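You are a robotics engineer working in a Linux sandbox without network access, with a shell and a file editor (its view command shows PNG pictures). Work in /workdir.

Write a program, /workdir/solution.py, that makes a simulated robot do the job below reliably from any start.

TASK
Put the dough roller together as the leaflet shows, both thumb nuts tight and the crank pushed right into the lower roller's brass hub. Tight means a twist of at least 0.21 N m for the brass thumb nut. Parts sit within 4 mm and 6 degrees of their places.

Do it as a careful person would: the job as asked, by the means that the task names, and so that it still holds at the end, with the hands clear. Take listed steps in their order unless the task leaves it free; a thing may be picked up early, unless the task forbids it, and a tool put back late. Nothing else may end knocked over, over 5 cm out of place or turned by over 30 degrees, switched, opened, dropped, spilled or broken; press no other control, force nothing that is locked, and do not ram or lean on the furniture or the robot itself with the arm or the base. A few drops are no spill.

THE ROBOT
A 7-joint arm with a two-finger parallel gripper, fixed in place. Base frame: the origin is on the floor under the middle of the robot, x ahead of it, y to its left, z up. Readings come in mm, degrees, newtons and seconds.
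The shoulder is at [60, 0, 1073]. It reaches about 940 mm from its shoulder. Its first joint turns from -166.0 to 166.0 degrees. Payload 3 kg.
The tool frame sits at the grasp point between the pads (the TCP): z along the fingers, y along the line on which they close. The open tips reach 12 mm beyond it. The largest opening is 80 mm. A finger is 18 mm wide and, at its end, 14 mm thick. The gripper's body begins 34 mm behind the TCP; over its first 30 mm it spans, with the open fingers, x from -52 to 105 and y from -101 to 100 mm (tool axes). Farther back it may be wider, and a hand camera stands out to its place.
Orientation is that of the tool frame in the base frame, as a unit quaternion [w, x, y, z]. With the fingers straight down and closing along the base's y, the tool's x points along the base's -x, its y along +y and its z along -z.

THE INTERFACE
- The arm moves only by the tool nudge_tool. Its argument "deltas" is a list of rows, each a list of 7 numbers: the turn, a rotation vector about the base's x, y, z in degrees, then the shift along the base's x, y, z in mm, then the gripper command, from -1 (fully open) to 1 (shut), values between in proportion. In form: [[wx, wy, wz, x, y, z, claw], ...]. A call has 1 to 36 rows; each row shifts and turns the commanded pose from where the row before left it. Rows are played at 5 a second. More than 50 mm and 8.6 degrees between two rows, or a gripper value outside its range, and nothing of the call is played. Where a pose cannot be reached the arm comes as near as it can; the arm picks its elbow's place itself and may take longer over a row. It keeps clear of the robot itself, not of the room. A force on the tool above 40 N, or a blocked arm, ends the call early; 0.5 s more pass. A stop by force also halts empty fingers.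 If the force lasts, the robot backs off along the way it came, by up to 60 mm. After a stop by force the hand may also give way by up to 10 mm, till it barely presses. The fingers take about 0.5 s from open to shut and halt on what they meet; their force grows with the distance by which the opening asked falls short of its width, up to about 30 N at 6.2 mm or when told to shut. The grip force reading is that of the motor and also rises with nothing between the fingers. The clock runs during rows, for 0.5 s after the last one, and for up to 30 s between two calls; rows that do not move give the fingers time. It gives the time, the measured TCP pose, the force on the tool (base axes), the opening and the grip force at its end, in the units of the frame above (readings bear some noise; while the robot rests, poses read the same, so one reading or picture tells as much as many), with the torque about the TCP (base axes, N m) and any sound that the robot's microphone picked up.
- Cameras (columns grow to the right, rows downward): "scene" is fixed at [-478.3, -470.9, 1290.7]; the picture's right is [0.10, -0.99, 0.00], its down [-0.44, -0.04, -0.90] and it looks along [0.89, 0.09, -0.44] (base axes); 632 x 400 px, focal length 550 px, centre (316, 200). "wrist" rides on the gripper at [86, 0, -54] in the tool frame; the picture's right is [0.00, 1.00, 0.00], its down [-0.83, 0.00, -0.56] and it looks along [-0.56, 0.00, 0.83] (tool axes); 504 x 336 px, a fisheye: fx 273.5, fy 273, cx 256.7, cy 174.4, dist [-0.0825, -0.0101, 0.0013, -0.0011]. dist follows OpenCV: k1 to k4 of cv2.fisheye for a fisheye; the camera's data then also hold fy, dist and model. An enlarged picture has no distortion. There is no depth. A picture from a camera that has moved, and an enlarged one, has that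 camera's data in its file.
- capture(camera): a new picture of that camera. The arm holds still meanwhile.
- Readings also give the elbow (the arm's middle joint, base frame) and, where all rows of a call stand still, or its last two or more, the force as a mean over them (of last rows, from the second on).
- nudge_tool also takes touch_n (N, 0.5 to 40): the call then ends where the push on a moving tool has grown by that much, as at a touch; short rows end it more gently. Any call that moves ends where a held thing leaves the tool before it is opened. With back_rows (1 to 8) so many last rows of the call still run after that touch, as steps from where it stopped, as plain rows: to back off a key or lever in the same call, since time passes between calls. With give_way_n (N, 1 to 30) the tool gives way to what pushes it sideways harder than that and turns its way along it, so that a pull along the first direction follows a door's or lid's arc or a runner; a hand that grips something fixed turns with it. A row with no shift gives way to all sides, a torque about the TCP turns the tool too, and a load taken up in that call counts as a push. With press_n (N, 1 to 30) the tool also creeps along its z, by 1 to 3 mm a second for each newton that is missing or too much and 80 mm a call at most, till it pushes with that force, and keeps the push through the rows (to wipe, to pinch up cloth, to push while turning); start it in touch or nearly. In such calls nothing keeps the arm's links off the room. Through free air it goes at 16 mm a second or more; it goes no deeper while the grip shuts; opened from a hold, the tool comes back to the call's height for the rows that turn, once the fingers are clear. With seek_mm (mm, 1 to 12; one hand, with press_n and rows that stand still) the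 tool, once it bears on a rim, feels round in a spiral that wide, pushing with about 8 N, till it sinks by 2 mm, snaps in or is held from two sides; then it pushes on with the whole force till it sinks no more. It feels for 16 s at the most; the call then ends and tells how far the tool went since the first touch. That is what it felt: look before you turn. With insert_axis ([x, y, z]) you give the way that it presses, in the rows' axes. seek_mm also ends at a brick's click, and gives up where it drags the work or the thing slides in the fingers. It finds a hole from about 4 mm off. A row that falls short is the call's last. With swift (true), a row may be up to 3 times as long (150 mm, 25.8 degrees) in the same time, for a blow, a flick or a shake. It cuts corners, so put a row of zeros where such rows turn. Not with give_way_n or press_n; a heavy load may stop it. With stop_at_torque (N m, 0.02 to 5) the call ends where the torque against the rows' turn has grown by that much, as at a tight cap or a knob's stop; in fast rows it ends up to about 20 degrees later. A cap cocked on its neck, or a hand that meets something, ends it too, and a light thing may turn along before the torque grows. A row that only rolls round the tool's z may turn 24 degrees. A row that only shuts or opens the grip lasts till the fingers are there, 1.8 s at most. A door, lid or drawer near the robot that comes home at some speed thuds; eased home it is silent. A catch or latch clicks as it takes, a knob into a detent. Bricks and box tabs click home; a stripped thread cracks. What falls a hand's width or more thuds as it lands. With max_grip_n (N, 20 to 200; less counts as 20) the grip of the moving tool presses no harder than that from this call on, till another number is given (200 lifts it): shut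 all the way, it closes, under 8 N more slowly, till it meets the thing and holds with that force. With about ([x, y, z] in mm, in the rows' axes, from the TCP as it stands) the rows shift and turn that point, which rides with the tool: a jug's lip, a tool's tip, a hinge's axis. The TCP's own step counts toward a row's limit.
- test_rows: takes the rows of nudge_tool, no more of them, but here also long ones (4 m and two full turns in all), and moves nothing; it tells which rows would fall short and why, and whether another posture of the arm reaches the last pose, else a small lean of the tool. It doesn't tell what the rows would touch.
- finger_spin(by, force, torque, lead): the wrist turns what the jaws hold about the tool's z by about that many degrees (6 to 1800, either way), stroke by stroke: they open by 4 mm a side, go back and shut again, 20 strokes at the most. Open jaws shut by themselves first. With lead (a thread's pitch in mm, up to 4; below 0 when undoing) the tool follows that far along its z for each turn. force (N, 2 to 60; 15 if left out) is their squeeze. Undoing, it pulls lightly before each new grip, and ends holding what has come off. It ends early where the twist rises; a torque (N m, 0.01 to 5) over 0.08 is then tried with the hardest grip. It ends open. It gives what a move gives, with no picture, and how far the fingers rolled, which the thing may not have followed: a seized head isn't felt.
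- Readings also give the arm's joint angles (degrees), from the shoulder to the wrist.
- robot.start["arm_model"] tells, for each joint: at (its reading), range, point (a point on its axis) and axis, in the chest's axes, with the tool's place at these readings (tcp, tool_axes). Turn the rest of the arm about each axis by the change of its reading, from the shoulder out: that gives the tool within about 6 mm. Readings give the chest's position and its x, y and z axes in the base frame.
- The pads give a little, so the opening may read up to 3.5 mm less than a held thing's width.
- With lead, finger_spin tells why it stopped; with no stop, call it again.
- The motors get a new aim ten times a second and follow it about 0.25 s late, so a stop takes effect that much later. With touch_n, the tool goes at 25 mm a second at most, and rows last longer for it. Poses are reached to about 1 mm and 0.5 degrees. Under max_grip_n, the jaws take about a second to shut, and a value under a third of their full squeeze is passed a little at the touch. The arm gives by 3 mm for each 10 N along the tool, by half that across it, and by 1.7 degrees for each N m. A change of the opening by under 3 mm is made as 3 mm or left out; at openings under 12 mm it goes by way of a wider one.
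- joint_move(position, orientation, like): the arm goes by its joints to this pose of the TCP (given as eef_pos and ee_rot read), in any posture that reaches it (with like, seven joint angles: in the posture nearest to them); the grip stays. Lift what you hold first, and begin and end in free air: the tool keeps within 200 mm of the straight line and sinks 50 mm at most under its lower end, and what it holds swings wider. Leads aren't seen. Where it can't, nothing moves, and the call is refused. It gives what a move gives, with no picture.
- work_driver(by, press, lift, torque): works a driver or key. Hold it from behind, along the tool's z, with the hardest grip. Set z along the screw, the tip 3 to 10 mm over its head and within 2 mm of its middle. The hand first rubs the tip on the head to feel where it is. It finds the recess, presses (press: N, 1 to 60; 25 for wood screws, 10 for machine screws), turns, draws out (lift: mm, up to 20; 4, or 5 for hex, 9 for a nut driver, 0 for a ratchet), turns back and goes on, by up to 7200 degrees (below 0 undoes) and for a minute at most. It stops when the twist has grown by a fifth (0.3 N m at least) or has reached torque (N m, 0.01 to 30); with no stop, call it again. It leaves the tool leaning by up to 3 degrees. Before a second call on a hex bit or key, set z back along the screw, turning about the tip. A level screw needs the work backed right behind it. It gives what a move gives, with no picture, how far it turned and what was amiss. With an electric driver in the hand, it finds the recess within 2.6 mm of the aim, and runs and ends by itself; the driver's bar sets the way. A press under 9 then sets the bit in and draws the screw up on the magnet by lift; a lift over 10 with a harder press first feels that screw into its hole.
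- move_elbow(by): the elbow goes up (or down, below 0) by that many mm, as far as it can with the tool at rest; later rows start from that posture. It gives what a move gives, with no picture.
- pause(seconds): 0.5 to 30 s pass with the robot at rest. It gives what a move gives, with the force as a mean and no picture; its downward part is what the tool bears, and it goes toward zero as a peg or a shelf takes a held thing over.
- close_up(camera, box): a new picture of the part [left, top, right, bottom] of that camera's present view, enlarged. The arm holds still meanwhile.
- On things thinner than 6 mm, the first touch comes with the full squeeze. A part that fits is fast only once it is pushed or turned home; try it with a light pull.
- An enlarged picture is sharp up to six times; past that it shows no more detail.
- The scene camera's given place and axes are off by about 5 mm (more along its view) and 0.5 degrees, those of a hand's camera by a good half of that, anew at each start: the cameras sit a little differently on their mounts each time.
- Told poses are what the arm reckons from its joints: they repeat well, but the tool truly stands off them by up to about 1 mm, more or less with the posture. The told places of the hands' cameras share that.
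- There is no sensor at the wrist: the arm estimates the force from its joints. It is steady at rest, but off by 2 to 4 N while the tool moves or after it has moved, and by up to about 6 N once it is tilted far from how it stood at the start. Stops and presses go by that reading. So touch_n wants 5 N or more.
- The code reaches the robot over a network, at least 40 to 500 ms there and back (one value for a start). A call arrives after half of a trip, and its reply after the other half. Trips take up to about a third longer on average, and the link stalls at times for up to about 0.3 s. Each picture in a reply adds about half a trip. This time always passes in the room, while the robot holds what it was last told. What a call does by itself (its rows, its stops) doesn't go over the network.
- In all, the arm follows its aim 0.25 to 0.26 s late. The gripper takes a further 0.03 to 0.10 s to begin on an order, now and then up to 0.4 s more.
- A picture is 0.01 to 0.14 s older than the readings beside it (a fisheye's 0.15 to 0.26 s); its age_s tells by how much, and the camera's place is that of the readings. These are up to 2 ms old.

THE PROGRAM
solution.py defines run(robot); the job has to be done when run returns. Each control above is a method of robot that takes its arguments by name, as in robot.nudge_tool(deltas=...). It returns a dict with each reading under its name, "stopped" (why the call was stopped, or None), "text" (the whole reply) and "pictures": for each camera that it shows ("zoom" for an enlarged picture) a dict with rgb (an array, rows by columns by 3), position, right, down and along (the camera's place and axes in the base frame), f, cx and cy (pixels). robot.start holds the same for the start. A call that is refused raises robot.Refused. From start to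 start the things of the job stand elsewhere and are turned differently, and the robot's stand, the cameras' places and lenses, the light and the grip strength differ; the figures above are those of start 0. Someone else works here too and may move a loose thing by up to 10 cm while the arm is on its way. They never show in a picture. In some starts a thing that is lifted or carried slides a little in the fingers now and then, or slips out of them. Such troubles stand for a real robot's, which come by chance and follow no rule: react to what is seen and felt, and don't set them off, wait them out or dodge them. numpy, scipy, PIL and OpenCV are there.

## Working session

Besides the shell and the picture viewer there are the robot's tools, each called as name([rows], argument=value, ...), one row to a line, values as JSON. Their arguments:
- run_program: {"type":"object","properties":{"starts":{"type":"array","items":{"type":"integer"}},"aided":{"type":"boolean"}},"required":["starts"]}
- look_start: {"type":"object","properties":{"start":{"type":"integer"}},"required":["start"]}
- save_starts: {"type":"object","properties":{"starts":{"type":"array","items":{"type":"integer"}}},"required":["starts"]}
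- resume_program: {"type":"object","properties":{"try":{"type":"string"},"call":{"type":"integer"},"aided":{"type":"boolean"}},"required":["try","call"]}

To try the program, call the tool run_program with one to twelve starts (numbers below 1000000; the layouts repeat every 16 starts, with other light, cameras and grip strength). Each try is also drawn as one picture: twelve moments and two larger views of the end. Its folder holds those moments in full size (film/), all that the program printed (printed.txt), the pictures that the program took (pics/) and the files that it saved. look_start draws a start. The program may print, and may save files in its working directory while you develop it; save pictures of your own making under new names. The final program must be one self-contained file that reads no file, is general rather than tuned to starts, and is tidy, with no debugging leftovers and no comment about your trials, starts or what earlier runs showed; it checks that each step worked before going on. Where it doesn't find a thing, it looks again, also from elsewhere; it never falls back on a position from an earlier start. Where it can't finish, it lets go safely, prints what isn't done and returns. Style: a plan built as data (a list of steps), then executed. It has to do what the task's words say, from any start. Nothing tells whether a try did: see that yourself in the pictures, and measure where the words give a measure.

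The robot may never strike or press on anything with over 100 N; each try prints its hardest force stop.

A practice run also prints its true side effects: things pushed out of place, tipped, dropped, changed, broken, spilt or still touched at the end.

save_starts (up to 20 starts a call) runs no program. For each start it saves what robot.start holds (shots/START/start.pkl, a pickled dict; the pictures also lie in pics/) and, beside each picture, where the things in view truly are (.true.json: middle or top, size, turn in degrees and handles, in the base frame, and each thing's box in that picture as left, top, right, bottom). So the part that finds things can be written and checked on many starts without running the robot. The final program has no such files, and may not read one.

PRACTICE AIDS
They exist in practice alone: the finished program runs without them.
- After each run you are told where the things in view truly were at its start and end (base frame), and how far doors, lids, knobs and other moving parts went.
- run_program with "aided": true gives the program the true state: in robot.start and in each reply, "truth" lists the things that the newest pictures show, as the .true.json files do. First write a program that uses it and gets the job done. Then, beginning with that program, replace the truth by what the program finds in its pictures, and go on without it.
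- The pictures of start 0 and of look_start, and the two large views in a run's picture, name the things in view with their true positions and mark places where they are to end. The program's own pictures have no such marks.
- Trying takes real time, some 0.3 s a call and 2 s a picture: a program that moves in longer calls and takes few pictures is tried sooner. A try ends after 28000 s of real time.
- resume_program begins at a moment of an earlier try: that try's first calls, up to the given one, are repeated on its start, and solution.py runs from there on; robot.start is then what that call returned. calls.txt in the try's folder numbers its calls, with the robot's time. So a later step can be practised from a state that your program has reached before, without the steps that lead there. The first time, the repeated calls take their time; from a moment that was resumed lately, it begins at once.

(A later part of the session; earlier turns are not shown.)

```bash
cd /workdir && wc -l src/*.py && cat src/00_base.py src/10_shapes.py
```

```text
   82 src/00_base.py
  222 src/10_shapes.py
  196 src/20_vision.py
  168 src/30_arm.py
  104 src/35_survey.py
  398 src/40_world.py
   44 src/60_plan.py
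  514 src/70_job.py
   11 src/80_run.py
 1739 total
"""Puts the dough roller together in the leaflet's order.

Lengths are in mm, angles in degrees, forces in N. Poses are 4 x 4 matrices. Every part has an
edge model that is fitted to pictures of the wrist camera: on the table, in the hand and in its seat.
"""
from bisect import bisect_left
from dataclasses import dataclass, replace
from functools import cached_property, lru_cache
from itertools import chain

import cv2
import numpy as np
from scipy.spatial import ConvexHull, KDTree
from scipy.spatial.transform import Rotation

# ---------------------------------------------------------------- poses

X, Y, Z = np.eye(3)


def shift(x=0.0, y=0.0, z=0.0):
    pose = np.eye(4)
    pose[:3, 3] = x, y, z
    return pose


def turn(vector):
    """The turn about a rotation vector in degrees."""
    pose = np.eye(4)
    pose[:3, :3] = cv2.Rodrigues(np.radians(np.asarray(vector, float)))[0]
    return pose


def nudged(six):
    return shift(*six[:3]) @ turn(six[3:])


def inverse(pose):
    return np.linalg.inv(pose)


def carry(pose, points):
    return np.asarray(points, float) @ pose[:3, :3].T + pose[:3, 3]


def turn_vector(pose):
    return Rotation.from_matrix(pose[:3, :3]).as_rotvec(degrees=True)


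def step_between(start, goal):
    """The turn about the base's axes and the shift that lead from one pose to another."""
    return turn_vector(goal @ inverse(start)), goal[:3, 3] - start[:3, 3]


def stepped(pose, angle, offset):
    moved = turn(angle) @ pose
    moved[:3, 3] = pose[:3, 3] + offset
    return moved


def apart(one, other):
    """How far two poses differ: (mm, degrees)."""
    angle, offset = step_between(one, other)
    return np.linalg.norm(offset), np.linalg.norm(angle)


def heading(vector):
    return np.degrees(np.arctan2(vector[1], vector[0]))


def wrapped(angle, middle=0.0, period=360.0):
    return (angle - middle + period / 2) % period - period / 2 + middle


def unit(vectors):
    return vectors / (np.linalg.norm(vectors, axis=-1, keepdims=True) + 1e-12)


def downward(yaw, pitch=0.0):
    """Fingers down; at yaw 0 the camera is on the -x side, and a pitch raises the camera."""
    return turn(yaw * Z) @ turn(180 * Y) @ turn(pitch * Y)


# ---------------------------------------------------------------- shapes


def box(xs, ys, zs):
    return np.array([(x, y, z) for x in xs for y in ys for z in zs], float)


def ring(axis, middle, radius, height, sides=48):
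    angles = np.arange(sides) * 2 * np.pi / sides
    flat = np.array(middle) + radius * np.c_[np.cos(angles), np.sin(angles)]
    return np.insert(flat, axis, height, axis=1)


def rod(axis, middle, radius, ends, sides=48):
    return np.vstack([ring(axis, middle, radius, end, sides) for end in ends])


def outline(half_x, half_y, radius, z):
    """A level rectangle with rounded corners."""
    angles = np.radians([90 * corner + part for corner in range(4) for part in np.linspace(0, 90, 5)])
    signs = np.repeat([(1, 1), (-1, 1), (-1, -1), (1, -1)], 5, axis=0)
    flat = signs * (half_x - radius, half_y - radius) + radius * np.c_[np.cos(angles), np.sin(angles)]
    return np.insert(flat, 2, z, axis=1)


def slab(half_x, half_y, radius, zs):
    return np.vstack([outline(half_x, half_y, radius, z) for z in zs])


FAR = 30.0                               # more room than this counts as free air


class Shape:
    """A union of convex solids, with points along the edges that a picture can show.

    loops are further edges, each as (corners, normal of the face that they lie in).
    shows picks the points of the solids' edges that are clear enough to be used.
    """

    def __init__(self, solids, spacing=1.0, loops=(), shows=None):
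        self.solids = solids
        self.corners = np.vstack(solids)
        hulls = [ConvexHull(solid) for solid in solids]
        self.planes = [np.unique(hull.equations.round(5), axis=0) for hull in hulls]
        self.faces = np.vstack([hull.points[hull.simplices] for hull in hulls])
        edges = []
        for hull in hulls:
            normals = hull.equations[:, :3]
            for face, (corners, neighbours) in enumerate(zip(hull.simplices, hull.neighbors)):
                for k, other in enumerate(neighbours):
                    if other > face and normals[face] @ normals[other] < 0.9999:
                        edges.append((*hull.points[np.delete(corners, k)], normals[face], normals[other]))
        rows = self._along(edges, spacing)
        points, first, second = rows[:, 0], rows[:, 2], rows[:, 3]
        self.wire = points[np.unique((points / 3).round(), axis=0, return_index=True)[1]]
        self.middle = (self.corners.min(0) + self.corners.max(0)) / 2
        self.radius = np.linalg.norm(self.corners - self.middle, axis=1).max()
        free = (self.distance(points + 0.3 * first - 0.05 * second) > 0.01) \
            & (self.distance(points + 0.3 * second - 0.05 * first) > 0.01)
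        rows = rows[free & shows(points)] if shows else rows[free]
        sharp = (rows[:, 2] * rows[:, 3]).sum(1) < 0.75
        for corners, normal in loops:
            more = self._along([(a, b, normal, normal) for a, b in zip(corners, np.roll(corners, 1, 0))], spacing)
            rows, sharp = np.concatenate([rows, more]), np.r_[sharp, np.ones(len(more), bool)]
        self.points, self.tangents, self.first, self.second = rows.transpose(1, 0, 2)
        self.sharp = sharp

    @staticmethod
    def _along(edges, spacing):
        rows = []
        for a, b, first, second in edges:
            count = max(1, round(np.linalg.norm(b - a) / spacing))
            rows += [(a + (b - a) * (k + 0.5) / count, unit(b - a), first, second) for k in range(count)]
        return np.array(rows)

    def distance(self, points):
        """A lower bound of the points' distance from the shape; below zero inside it."""
        return np.min([(points @ planes[:, :3].T + planes[:, 3]).max(1) for planes in self.planes], axis=0)

    def gap_to(self, other, pose):
        """The room between this shape and another, which stands at the pose in this one's axes."""
        room = FAR
        for one, points in ((self, carry(pose, other.wire)), (other, carry(inverse(pose), self.wire))):
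            near = ((points > one.corners.min(0) - FAR) & (points < one.corners.max(0) + FAR)).all(1)
            if near.any():
                room = min(room, one.distance(points[near]).min())
        return room

    def hides(self, points, eye, margin=-0.05):
        """Which points the shape, grown by the margin, hides from the eye."""
        rays = eye - points
        hidden = np.zeros(len(points), bool)
        for planes in self.planes:
            height = points @ planes[:, :3].T + planes[:, 3] - margin
            slope = rays @ planes[:, :3].T + 1e-9
            crossing = -height / slope
            enter = np.where(slope < 0, crossing, 0.0).max(1)
            leave = np.where(slope > 0, crossing, 1.0).min(1)
            hidden |= np.maximum(enter, 0.0) < np.minimum(leave, 1.0)
        return hidden

    def facing(self, eye):
        """The indices of the edge points that show from the eye, given in the shape's own axes."""
        rays = eye - self.points
        one, other = (rays * self.first).sum(1) > 0, (rays * self.second).sum(1) > 0
        chosen = np.flatnonzero((one != other) | (one & other & self.sharp))
        return chosen[~self.hides(self.points[chosen], eye)]


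BOTH = (1, -1)
SLOT_X = 85.0                            # the uprights' middles, from the frame's middle
STUDS = ((85.0, 26.0), (-85.0, -26.0))
POST_TOP, STUD_TOP = 156.5, 182.0


def frame_shape():
    solids = [slab(112, 75, 10, (0, 22))]
    for s, stud in zip(BOTH, STUDS):
        xs = (77.15 * s, 92.85 * s)
        solids += [box(xs, (-35.8, 35.8), (22, 50)), box(xs, (-55.6, 55.6), (22, 27)),
                   box((-59.7, 59.7), (56.6 * s, 64.4 * s), (22, 27.8)),
                   rod(2, stud, 4, (POST_TOP, STUD_TOP - 0.6), 16)]
        for t in BOTH:
            solids.append(np.vstack([box(xs, (12.55 * t, 35.8 * t), (50, POST_TOP - 2.7)),
                                     box(xs, (14.4 * t, 35.8 * t), (POST_TOP - 0.1,))]))
    return Shape(solids, 2.0, shows=lambda p: (abs(p[:, 1]) > 56) | (abs(p[:, 0]) > 95) | (p[:, 2] > 32))


def guide(height):
    """The H section that blocks and pads share."""
    return [box((8.6 * s, 12.5 * s), (-15.9, 15.9), (0, height)) for s in BOTH] \
        + [box((-8.6, 8.6), (-11.8, 11.8), (0, height))]


def block_shape():
    ears = [np.vstack([box((-12.5, 12.5), (6.45 * s, 11.95 * s), (32, 45)),
                       box((-12.5, 12.5), (7.9 * s, 11.95 * s), (46.4,))]) for s in BOTH]
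    return Shape(guide(32.1) + ears, 0.7)


def roller_shape(hub, shows=None):
    barrel = np.vstack([rod(0, (0, 0), BARREL, (-69.5, 69.5)), rod(0, (0, 0), BARREL - 1, (-70.5, 70.5))])
    solids = [barrel, rod(0, (0, 0), 6, (-100, 100), 24)] + [rod(0, (0, 0), 11.5, (99.5, HUB_END))] * hub
    return Shape(solids, 1.5, shows=shows)


def socket_shape():
    """The hub alone, with the origin in the mouth of its square socket."""
    mouth = np.array([(0.05, 5.1 * a, 5.1 * b) for a, b in ((1, 1), (-1, 1), (-1, -1), (1, -1))])
    return Shape([rod(0, (0, 0), 11.5, (99.5 - HUB_END, 0))], 0.5, [(mouth, X)])


def pan_shape():
    walls = []
    for s in BOTH:
        walls += [np.vstack([rod(1, (73.4 * s, 19.4), 0.6, (-50, 50), 12), box((72.8 * s, 74 * s), (-50, 50), (0,))]),
                  np.vstack([rod(0, (54.4 * s, 19.4), 0.6, (-69, 69), 12), box((-69, 69), (53.8 * s, 55 * s), (0,))])]
    return Shape([slab(74, 55, 6, (0, 1))] + walls, 2.0,
                 shows=lambda p: (p[:, 2] < 0.1) | (p[:, 2] > 18.8) & ((abs(p[:, 0]) < 68.9) | (abs(p[:, 1]) < 49.9)))


def plate_shape():
    return Shape([slab(97.7, 35.9, 8, (0, 5.9)), box((-38.5, 38.5), (-6.95, 6.95), (5.9, 23.4))], 1.5,
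                 [(ring(2, stud, 4.6, 6.0, 24), Z) for stud in STUDS])


def nut_shape(shows):
    return Shape([rod(2, (0, 0), 14.3, (4, 16.8)), rod(2, (0, 0), 9, (0, 4))], 1.0,
                 [(ring(2, (0, 0), 4.3, 16.9, 32), Z), (ring(2, (0, 0), 4.3, -0.1, 32), -Z)], shows)


def crank_shape():
    """The origin is the shank's tip, x runs along the shank and y towards the handle."""
    solids = [box((0, 30), (-4.7, 4.7), (-4.7, 4.7)), box((30, 34.2), (-7.4, 61.4), (-6.8, 6.8)),
              rod(0, (CRANK_THROW, 0), 8, (34.2, 82.5), 32)]
    return Shape(solids, 0.8)


def cradle_shape():
    solids = [box((-77, 77), (55 * s, 63 * s), (0, 12)) for s in BOTH]
    for s in BOTH:
        xs = (77 * s, 92.5 * s)
        solids += [box(xs, (-63.5, 63.5), (0, 21.5))] + [box(xs, (y - 4, y + 4), (21.5, 31)) for y in (-48, -26, 26, 48)]
    return Shape(solids, 3.0)


def leaflet_shape():
    """The origin is the middle of the board's foot; it leans back towards +y."""
    return Shape([np.vstack([box((-210, 210), (0, 193), (0,)), box((-210, 210), (140, 146), (265,))])], 4.0,
                 shows=lambda p: (p[:, 1] < p[:, 2] + 1) & (p[:, 2] < 200))


@lru_cache(maxsize=None)
def fingers_shape(gap):
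    solids = []
    for s in BOTH:
        inner = gap / 2
        solids += [box((-9.5, 9.5), (inner * s, (inner + 15) * s), (-10, TIP)),
                   np.vstack([box((-10, 10), ((inner + 7) * s, (inner + 16) * s), (-8,)),
                              box((-11, 11), ((inner + 11) * s, (inner + 27) * s), (-22, -36))])]
    return Shape(solids, 3.0)


def hand_shape():
    body = np.vstack([box((-20, 20), (-102, 102), (-34, -105)), rod(2, (0, 0), 32, (-90, -107), 12)])
    stalk = np.vstack([box((30,), (-6, 6), (-89, -101)), box((88,), (-6, 6), (-66, -78))])
    return Shape([body, stalk, carry(MOUNT, box((-13, 13), (-13, 13), (-26, 0))),
                  box((-53, -30), (-15, 15), (-44, -85)), box((-25, 25), (-102, 102), (-105, -148)),
                  rod(2, (0, 0), 47, (-105, -290), 12)], 3.0)


MOUNT = np.array([[0, -0.8257, -0.5641, 86], [1, 0, 0, 0], [0, -0.5641, 0.8257, -54], [0, 0, 0, 1]])
TIP = 12.0                               # how far the finger tips reach beyond the TCP
BARREL, HUB_END, CRANK_THROW = 22.5, 125.2, 54.0
FRAME, BLOCK, PAD = frame_shape(), block_shape(), Shape(guide(15.7), 0.7)
DRIVE, PLAIN, CRADLE = roller_shape(True), roller_shape(False), cradle_shape()
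DRIVE_ENDS, PLAIN_ENDS = (roller_shape(hub, lambda p: abs(p[:, 0]) > 66) for hub in (True, False))
NUT, NUT_SIDE, NUT_UNDER = (nut_shape(shows) for shows in (lambda p: p[:, 2] > 16, None, lambda p: p[:, 2] < 4.1))
PAN, PLATE = pan_shape(), plate_shape()
CRANK, SOCKET, LEAFLET, HAND = crank_shape(), socket_shape(), leaflet_shape(), hand_shape()
```

```bash
cd /workdir && cat src/20_vision.py src/30_arm.py
```

```text
# ---------------------------------------------------------------- pictures and model fitting


class View:
    """A picture with its camera. mend is the correction of the camera's told place."""

    def __init__(self, picture, mend):
        self.rgb = np.asarray(picture["rgb"])
        self.size = np.array(self.rgb.shape[1::-1])
        self.told = shift(*picture["position"])
        left, _, right = np.linalg.svd(np.array([picture[axis] for axis in ("right", "down", "along")]).T)
        self.told[:3, :3] = left @ right
        self.mend = mend
        self.focal = np.array([picture["f"], picture.get("fy") or picture["f"]])
        self.middle = np.array([picture["cx"], picture["cy"]])
        self.dist = picture.get("dist")
        self.image = cv2.GaussianBlur(np.sqrt(self.rgb.astype(np.float32) / 255), (0, 0), 1.0)
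        self.covers = []                 # (shape, pose) of the hand and what else rides with the camera
        self.tool = self.told @ inverse(MOUNT)
        self.edge_maps = {}

    @property
    def camera(self):
        return self.told @ self.mend

    @property
    def eye(self):
        return self.camera[:3, 3]

    def project(self, points, camera=None):
        local = carry(inverse(self.camera if camera is None else camera), points)
        if self.dist is None:
            return self.middle + self.focal * local[..., :2] / np.maximum(local[..., 2:], 1.0)
        reach = np.linalg.norm(local[..., :2], axis=-1, keepdims=True) + 1e-9
        angle = np.minimum(np.arctan2(reach, local[..., 2:]), 1.4)
        bent = angle * np.polyval([*self.dist[::-1], 1], angle ** 2)
        return self.middle + self.focal * bent * local[..., :2] / reach

    def inside(self, pixels, border=6):
        return ((pixels > border) & (pixels < self.size - border)).all(-1)

    def scale(self, points):
        """Pixels per mm at these points."""
        return self.focal[0] / np.linalg.norm(points - self.eye, axis=-1)

    def silhouette(self, shape, pose, border):
        """The pixels that a shape covers, with a border of that many round it."""
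        mask, share = np.zeros(self.size[::-1], np.uint8), np.arange(6)[:, None] / 6
        rims = shape.faces[:, :, None] * (1 - share) + np.roll(shape.faces, -1, 1)[:, :, None] * share
        for rim in self.project(carry(pose, rims.reshape(-1, 18, 3))).round().astype(np.int32):
            cv2.fillPoly(mask, [rim], 1)
        return cv2.dilate(mask, cv2.getStructuringElement(cv2.MORPH_ELLIPSE, (2 * border + 1,) * 2)) > 0

    def edges(self, shape, pose, others=(), most=500):
        """The shape's edge points that this picture shows, and the edges' directions, in its own axes."""
        chosen = shape.facing(carry(inverse(pose), self.eye))
        chosen = chosen[self.inside(self.project(carry(pose, shape.points[chosen])))]
        chosen = chosen[np.linspace(0, len(chosen) - 1, min(len(chosen), 2 * most)).astype(int)]
        for margin, group in ((1.0, self.covers), (-0.3, others)):
            for other, place in group:
                back = inverse(place)
                points = carry(back @ pose, shape.points[chosen])
                chosen = chosen[~other.hides(points, carry(back, self.eye), margin)]
        chosen = chosen[np.linspace(0, len(chosen) - 1, min(len(chosen), most)).astype(int)]
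        return shape.points[chosen], shape.tangents[chosen]

    def across(self, points, tangents):
        """Where edge points lie in the picture, and the unit vectors across the edges there."""
        pixels = self.project(points)
        along = unit(self.project(points + 0.05 * tangents) - pixels)
        return pixels, along[..., ::-1] * (-1, 1)

    def nearest_edges(self, pixels, normals, reach):
        """How far along each normal the likeliest edge lies, in pixels, and how clear it is (0 to 1)."""
        offsets = np.arange(-np.ceil(reach) - 1, np.ceil(reach) + 1.1, 0.5)
        profile = 0.0
        for side in (-2, 0, 2):
            at = (pixels + side * normals[:, ::-1] * (1, -1))[:, None] + offsets[:, None] * normals[:, None]
            profile = profile + cv2.remap(self.image, at.astype(np.float32), None, cv2.INTER_LINEAR,
                                          borderMode=cv2.BORDER_REPLICATE) / 3
        change = np.linalg.norm(profile[:, 2:] - profile[:, :-2], axis=2)
        before, at, after, offsets = change[:, :-2], change[:, 1:-1], change[:, 2:], offsets[2:-2]
        merit = np.where((at > before) & (at >= after), np.sqrt(at) * np.exp(-(offsets / reach) ** 2), 0)
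        best = np.arange(len(pixels)), merit.argmax(1)
        bend = np.minimum(before[best] - 2 * at[best] + after[best], -1e-9)
        found = offsets[best[1]] + np.clip(0.25 * (before[best] - after[best]) / bend, -0.5, 0.5)
        return found, np.where(merit[best] > 0, np.clip((at[best] - 0.004) / 0.015, 0, 1), 0)

    def edginess(self, pixels, normals, reach):
        """How clear an edge with each normal lies within reach of each pixel (0 to 1)."""
        if reach not in self.edge_maps:
            right, down = (cv2.Sobel(self.image, -1, dx, 1 - dx, scale=1 / 8) for dx in (1, 0))
            change = [np.linalg.norm(right * np.cos(a) + down * np.sin(a), axis=2) for a in np.arange(8) * np.pi / 8]
            disc = cv2.getStructuringElement(cv2.MORPH_ELLIPSE, (2 * reach - 1,) * 2)
            clear = [np.tanh(np.maximum(change[k] - 1.5 * change[k - 4] - 0.002, 0) / 0.015) for k in range(8)]
            self.edge_maps[reach] = np.array([cv2.GaussianBlur(cv2.dilate(one.astype(np.float32), disc), (0, 0),
                                                               0.5 * reach) for one in clear])
        way = np.rint(np.arctan2(normals[:, 1], normals[:, 0]) * 8 / np.pi).astype(int) % 8
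        at = np.clip(np.rint(pixels).astype(int), 0, self.size - 1)
        return self.edge_maps[reach][way, at[..., 1], at[..., 0]]


@dataclass
class Fit:
    pose: np.ndarray
    support: float                       # the share of the model's edge points that lie on an edge of the picture
    count: int                           # how many edge points were in view


def fit(shape, pose, views, slack, reaches=(3, 2, 1.2, 0.7, 0.5), others=(), pivot=None, mend_slack=None):
    """Moves the pose till the shape's edges lie on those of the pictures.

    slack is the expected error of the pose along and about the pivot's axes (by default its own).
    With mend_slack the cameras' common correction is fitted too.
    """
    pivot = pose if pivot is None else pivot
    slack = np.r_[slack, np.zeros(6) if mend_slack is None else mend_slack]
    free = np.flatnonzero(slack)
    state, rest, mend = np.zeros(12), inverse(pivot) @ pose, views[0].mend.copy()

    def placed(values):
        return pivot @ nudged(values[:6]) @ rest

    def misses(values):
        here, mended = placed(values), mend @ nudged(values[6:])
        return np.concatenate([((view.project(carry(here, points), view.told @ mended) - seen) * normals).sum(1)
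                               for view, points, seen, normals in matches])

    support, count = 0.0, 0
    for reach in reaches:
        matches, weights, grains = [], [], []
        here = placed(state)
        for view in views:
            points, tangents = view.edges(shape, here, others)
            if len(points) > 5:
                pixels, normals = view.across(carry(here, points), tangents @ here[:3, :3].T)
                scale = view.scale(carry(here, points))
                found, clear = view.nearest_edges(pixels, normals, max(2.0, reach * np.median(scale)))
                matches.append((view, points, pixels + found[:, None] * normals, normals / scale[:, None]))
                weights.append(clear)
                grains.append(1 / scale)
        if not matches:
            return Fit(pose, 0.0, 0)
        weights, grains, miss = np.concatenate(weights), np.concatenate(grains), misses(state)
        slopes = np.array([(misses(state + 0.01 * np.eye(12)[k]) - miss) / 0.01 for k in free]).T
        change, left = np.zeros(len(free)), miss
        width = np.maximum(0.35 * reach, 0.6 * grains)
        for _ in range(8):
            pull = weights / (1 + (left / width) ** 2) / width ** 2 / 12
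            change = -np.linalg.solve(slopes.T @ (slopes * pull[:, None]) + np.diag(slack[free] ** -2.0),
                                      slopes.T @ (pull * miss) + state[free] / slack[free] ** 2)
            left = miss + slopes @ change
        state[free] += change
        if mend_slack is not None:
            views[0].mend[:] = mend @ nudged(state[6:])
        support, count = np.mean(weights * (abs(left) < np.maximum(0.4, grains))), len(left)
    return Fit(placed(state), support, count)


def lattice(spans, step):
    """All points of a grid round zero that reaches as far as the spans."""
    axes = [step * np.arange(-(span // step), span // step + 1) for span in spans]
    return np.array(np.meshgrid(*axes)).reshape(len(axes), -1).T


def locate(shape, pose, views, spans, others=(), pivot=None, step=1.0, tries=3):
    """Finds a shape that may be off its pose by the spans, along and about the pivot's axes.

    The default pivot is the shape's middle with the base's axes. The likeliest poses of a grid are fitted.
    """
    pivot = shift(*carry(pose, shape.middle)) if pivot is None else pivot
    spans, rest = np.array(spans, float), inverse(pivot) @ pose
    offsets = lattice(spans[:3], step) @ pivot[:3, :3].T
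    guesses = []
    for angles in lattice(spans[3:], np.degrees(2 * step / shape.radius)):
        turned = pivot @ turn(angles) @ rest
        scores = []
        for view in views:
            points, tangents = view.edges(shape, turned, others, most=150)
            if len(points) > 5:
                points = carry(turned, points)
                _, normals = view.across(points, tangents @ turned[:3, :3].T)
                reach = max(1, round(0.6 * step * view.scale(pivot[:3, 3])))
                scores.append(view.edginess(view.project(points + offsets[:, None]), normals, reach))
        if scores:
            scores = np.hstack(scores).mean(1)
            guesses += [(scores[k], shift(*offsets[k]) @ turned) for k in np.argsort(-scores)[:12]]
    starts = []
    for _, guess in sorted(guesses, key=lambda one: -one[0]):
        corners = carry(guess, shape.corners)
        if len(starts) < tries and all(abs(corners - carry(one, shape.corners)).max() > 2.5 * step for one in starts):
            starts.append(guess)
    reaches = [reach for reach in (6, 4, 2.5, 1.6, 1.0, 0.7, 0.5, 0.5) if reach < 2 * step]
    fits = [fit(shape, start, views, np.minimum(spans / 2, 5), reaches, others, pivot) for start in starts]
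    return max(fits, key=lambda one: one.support, default=Fit(pose, 0.0, 0))

# ---------------------------------------------------------------- the arm and its camera

OPEN = 80.0
ARM_RADIUS = 52.0


def lean(tool):
    """The angle between the fingers and straight down."""
    return np.degrees(np.arctan2(np.hypot(*tool[:2, 2]), -tool[2, 2]))


def attitude(tool):
    """Splits a tool's orientation into its yaw and its tilt (a level rotation vector)."""
    tilt = lean(tool) * unit(np.cross(-Z, tool[:3, 2]))
    return heading(-(turn(-tilt) @ tool)[:3, 0]), tilt


class Arm:
    def __init__(self, robot):
        self.robot = robot
        self.claw = -1.0
        self.mend = np.eye(4)
        self.lens = View(robot.start["pictures"]["wrist"], self.mend)
        self.note(robot.start)
        model = robot.start["arm_model"]
        self.home, self.home_pose, self.limits = np.array(model["at"]), self.pose, np.array(model["range"])
        self.pivots = np.array(model["point"]) + robot.start["chest position"]
        self.axes = unit(np.array(model["axis"]))
        self.shoulder = self.pivots[0]

    def note(self, reply, meant=None):
        """Takes in a reply. aim follows the commanded pose, drawn a little towards the measured one."""
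        self.reply = reply
        w, x, y, z = reply["ee_rot"]
        self.pose = shift(*reply["eef_pos"])
        self.pose[:3, :3] = Rotation.from_quat([x, y, z, w]).as_matrix()
        self.gap = reply["finger_gap"]
        self.swivel = abs(reply["joint angles"][2])      # how far the elbow has drifted aside
        self.aim = self.pose
        if meant is not None and not reply["stopped"]:
            angle, offset = step_between(meant, self.pose)
            if np.linalg.norm(offset) < 1.5 and np.linalg.norm(angle) < 0.7:
                self.aim = stepped(meant, 0.25 * angle, 0.25 * offset)
        return reply

    def rows(self, start, goals, mm=45.0, degrees=8.0):
        rows = []
        for goal in goals:
            angle, offset = step_between(start, goal)
            count = int(max(1, np.ceil(np.linalg.norm(offset) / mm), np.ceil(np.linalg.norm(angle) / degrees)))
            rows += [[*map(float, np.r_[angle, offset] / count), self.claw]] * count
            start = goal
        return rows

    def play(self, rows, **options):
        """Plays rows in as many calls as it takes; tells why they were stopped, if they were."""
        for first in range(0, len(rows), 36):
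            part, meant = rows[first:first + 36], self.aim
            for row in part:
                meant = stepped(meant, row[:3], row[3:6])
            if self.note(self.robot.nudge_tool(deltas=part, **options), meant)["stopped"]:
                break
        return self.reply["stopped"]

    def still(self, count=1):
        return [[0.0] * 6 + [self.claw]] * count

    def go(self, *goals, mm=45.0, degrees=8.0, **options):
        return self.play(self.rows(self.aim, goals, mm, degrees), **options)

    def settle(self, goal, mm=0.3, axes=(X, Y), tries=4):
        """In free air: goes to the goal, then shifts on till the measured place is right along these axes."""
        self.go(goal)
        if apart(self.pose, goal)[1] > 0.6:
            self.go(goal)
        for _ in range(tries):
            miss = np.array(axes) @ (goal[:3, 3] - self.pose[:3, 3])
            if not mm < np.linalg.norm(miss) < 3:
                break
            self.go(shift(*(0.8 * miss @ np.array(axes))) @ self.aim)

    def open_to(self, width, **options):
        self.claw = float(np.clip(1 - 2 * width / OPEN, -1, 1))
        self.play(self.still(2), **options)

    def polar(self, pose):
        """Radius, bearing and height of the TCP, the yaw that the wrist can take there, and the tilt."""
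        offset = pose[:3, 3] - self.shoulder
        bearing = heading(offset)
        yaw, tilt = attitude(pose)
        return np.array([np.hypot(*offset[:2]), bearing, pose[2, 3], wrapped(yaw - bearing, 45), *tilt[:2]])

    def arc(self, start, goal):
        """Poses that lead round the shoulder from start to goal, turning the wrist the way that it can."""
        a, b = self.polar(start), self.polar(goal)
        length = np.linalg.norm((b - a)[:3] * (1, np.radians(max(a[0], b[0])), 1))
        angle = abs(b[1] + b[3] - a[1] - a[3]) + np.linalg.norm(b[4:] - a[4:])
        poses = []
        for radius, bearing, z, yaw, *tilt in np.linspace(a, b, int(max(length / 44, angle / 7.9)) + 2)[1:]:
            x, y, _ = self.shoulder + carry(turn(bearing * Z), radius * X)
            poses.append(shift(x, y, z) @ turn([*tilt, 0]) @ downward(bearing + yaw))
        return poses

    def links(self, angles):
        """The joints' points and axes, and the tool's pose, at these joint angles."""
        moved, pivots, axes = np.eye(4), [], []
        for pivot, axis, change in zip(self.pivots, self.axes, angles - self.home):
            pivots.append(carry(moved, pivot))
            axes.append(moved[:3, :3] @ axis)
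            joint = turn(change * axis)
            joint[:3, 3] = pivot - joint[:3, :3] @ pivot
            moved = moved @ joint
        return np.array(pivots), np.array(axes), moved @ self.home_pose

    def solve(self, goal):
        """The joint angles, with the elbow up, that come nearest to a pose."""
        _, bearing, _, yaw, _, _ = self.polar(goal)
        angles, ease = np.array([bearing, 20, 0, 125, 0, 40, -yaw]), np.array([1, 1, 0.3, 1, 0.6, 1, 1])
        for _ in range(12):
            pivots, axes, pose = self.links(angles)
            angle, offset = step_between(pose, goal)
            miss = np.r_[offset / 8, angle]
            if np.linalg.norm(miss) < 0.1:
                break
            slopes = np.hstack([np.radians(np.cross(axes, pose[:3, 3] - pivots)) / 8, axes]).T * ease
            change = ease * (slopes.T @ np.linalg.solve(slopes @ slopes.T + 1e-3 * np.eye(6), miss))
            angles = angles + change * min(1, 25 / abs(change).max())
        return angles

    def posture(self, goal):
        """The degrees that the joints have to spare at a pose (below zero if it is out of reach),
        and the middles of balls that hold the wrist and the forearm."""
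        angles = self.solve(goal)
        pivots, axes, pose = self.links(angles)
        spare = min((angles - self.limits[:, 0]).min(), (self.limits[:, 1] - angles).min(), angles[3] - 45,
                    100 - abs(angles[4]))
        middles = [pivots[5] + along * (pivots[3] - pivots[5]) + aside * axes[5]
                   for along in (0, 0.15, 0.3, 0.5) for aside in (-80, -40, 0, 40, 80)]
        return spare if np.less(apart(pose, goal), (2.4, 0.3)).all() else -1.0, np.array(middles)

    def centre_elbow(self):
        """In free air: takes up the posture with the elbow up at the present pose."""
        self.note(self.robot.joint_move(position=self.reply["eef_pos"], orientation=self.reply["ee_rot"],
                                        like=self.solve(self.pose).tolist()))

    def look(self, points=None, border=5.0):
        """A wrist picture: the whole view, or an enlarged one that holds these points and a border round them."""
        if points is None:
            picture = self.robot.capture(camera="wrist")["pictures"]["wrist"]
        else:
            points = np.vstack([points + border * way for way in (X, -X, Y, -Y, Z, -Z)])
            pixels = self.lens.project(points, self.pose @ MOUNT @ self.mend)
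            low = np.clip(pixels.min(0) - 4, 0, self.lens.size - 24)
            high = np.clip(pixels.max(0) + 4, low + 24, self.lens.size)
            reply = self.robot.close_up(camera="wrist", box=[int(v) for v in (*low, *high)])
            picture = reply["pictures"]["zoom"]
        view = View(picture, self.mend)
        view.covers = [(fingers_shape(round(self.gap)), view.tool)]
        return view


def aimed(target, yaw, pitch, distance):
    """The tool pose whose camera looks straight at the target from that far."""
    camera = downward(yaw, pitch) @ MOUNT
    camera[:3, 3] = target - distance * camera[:3, 2]
    return camera @ inverse(MOUNT)
```

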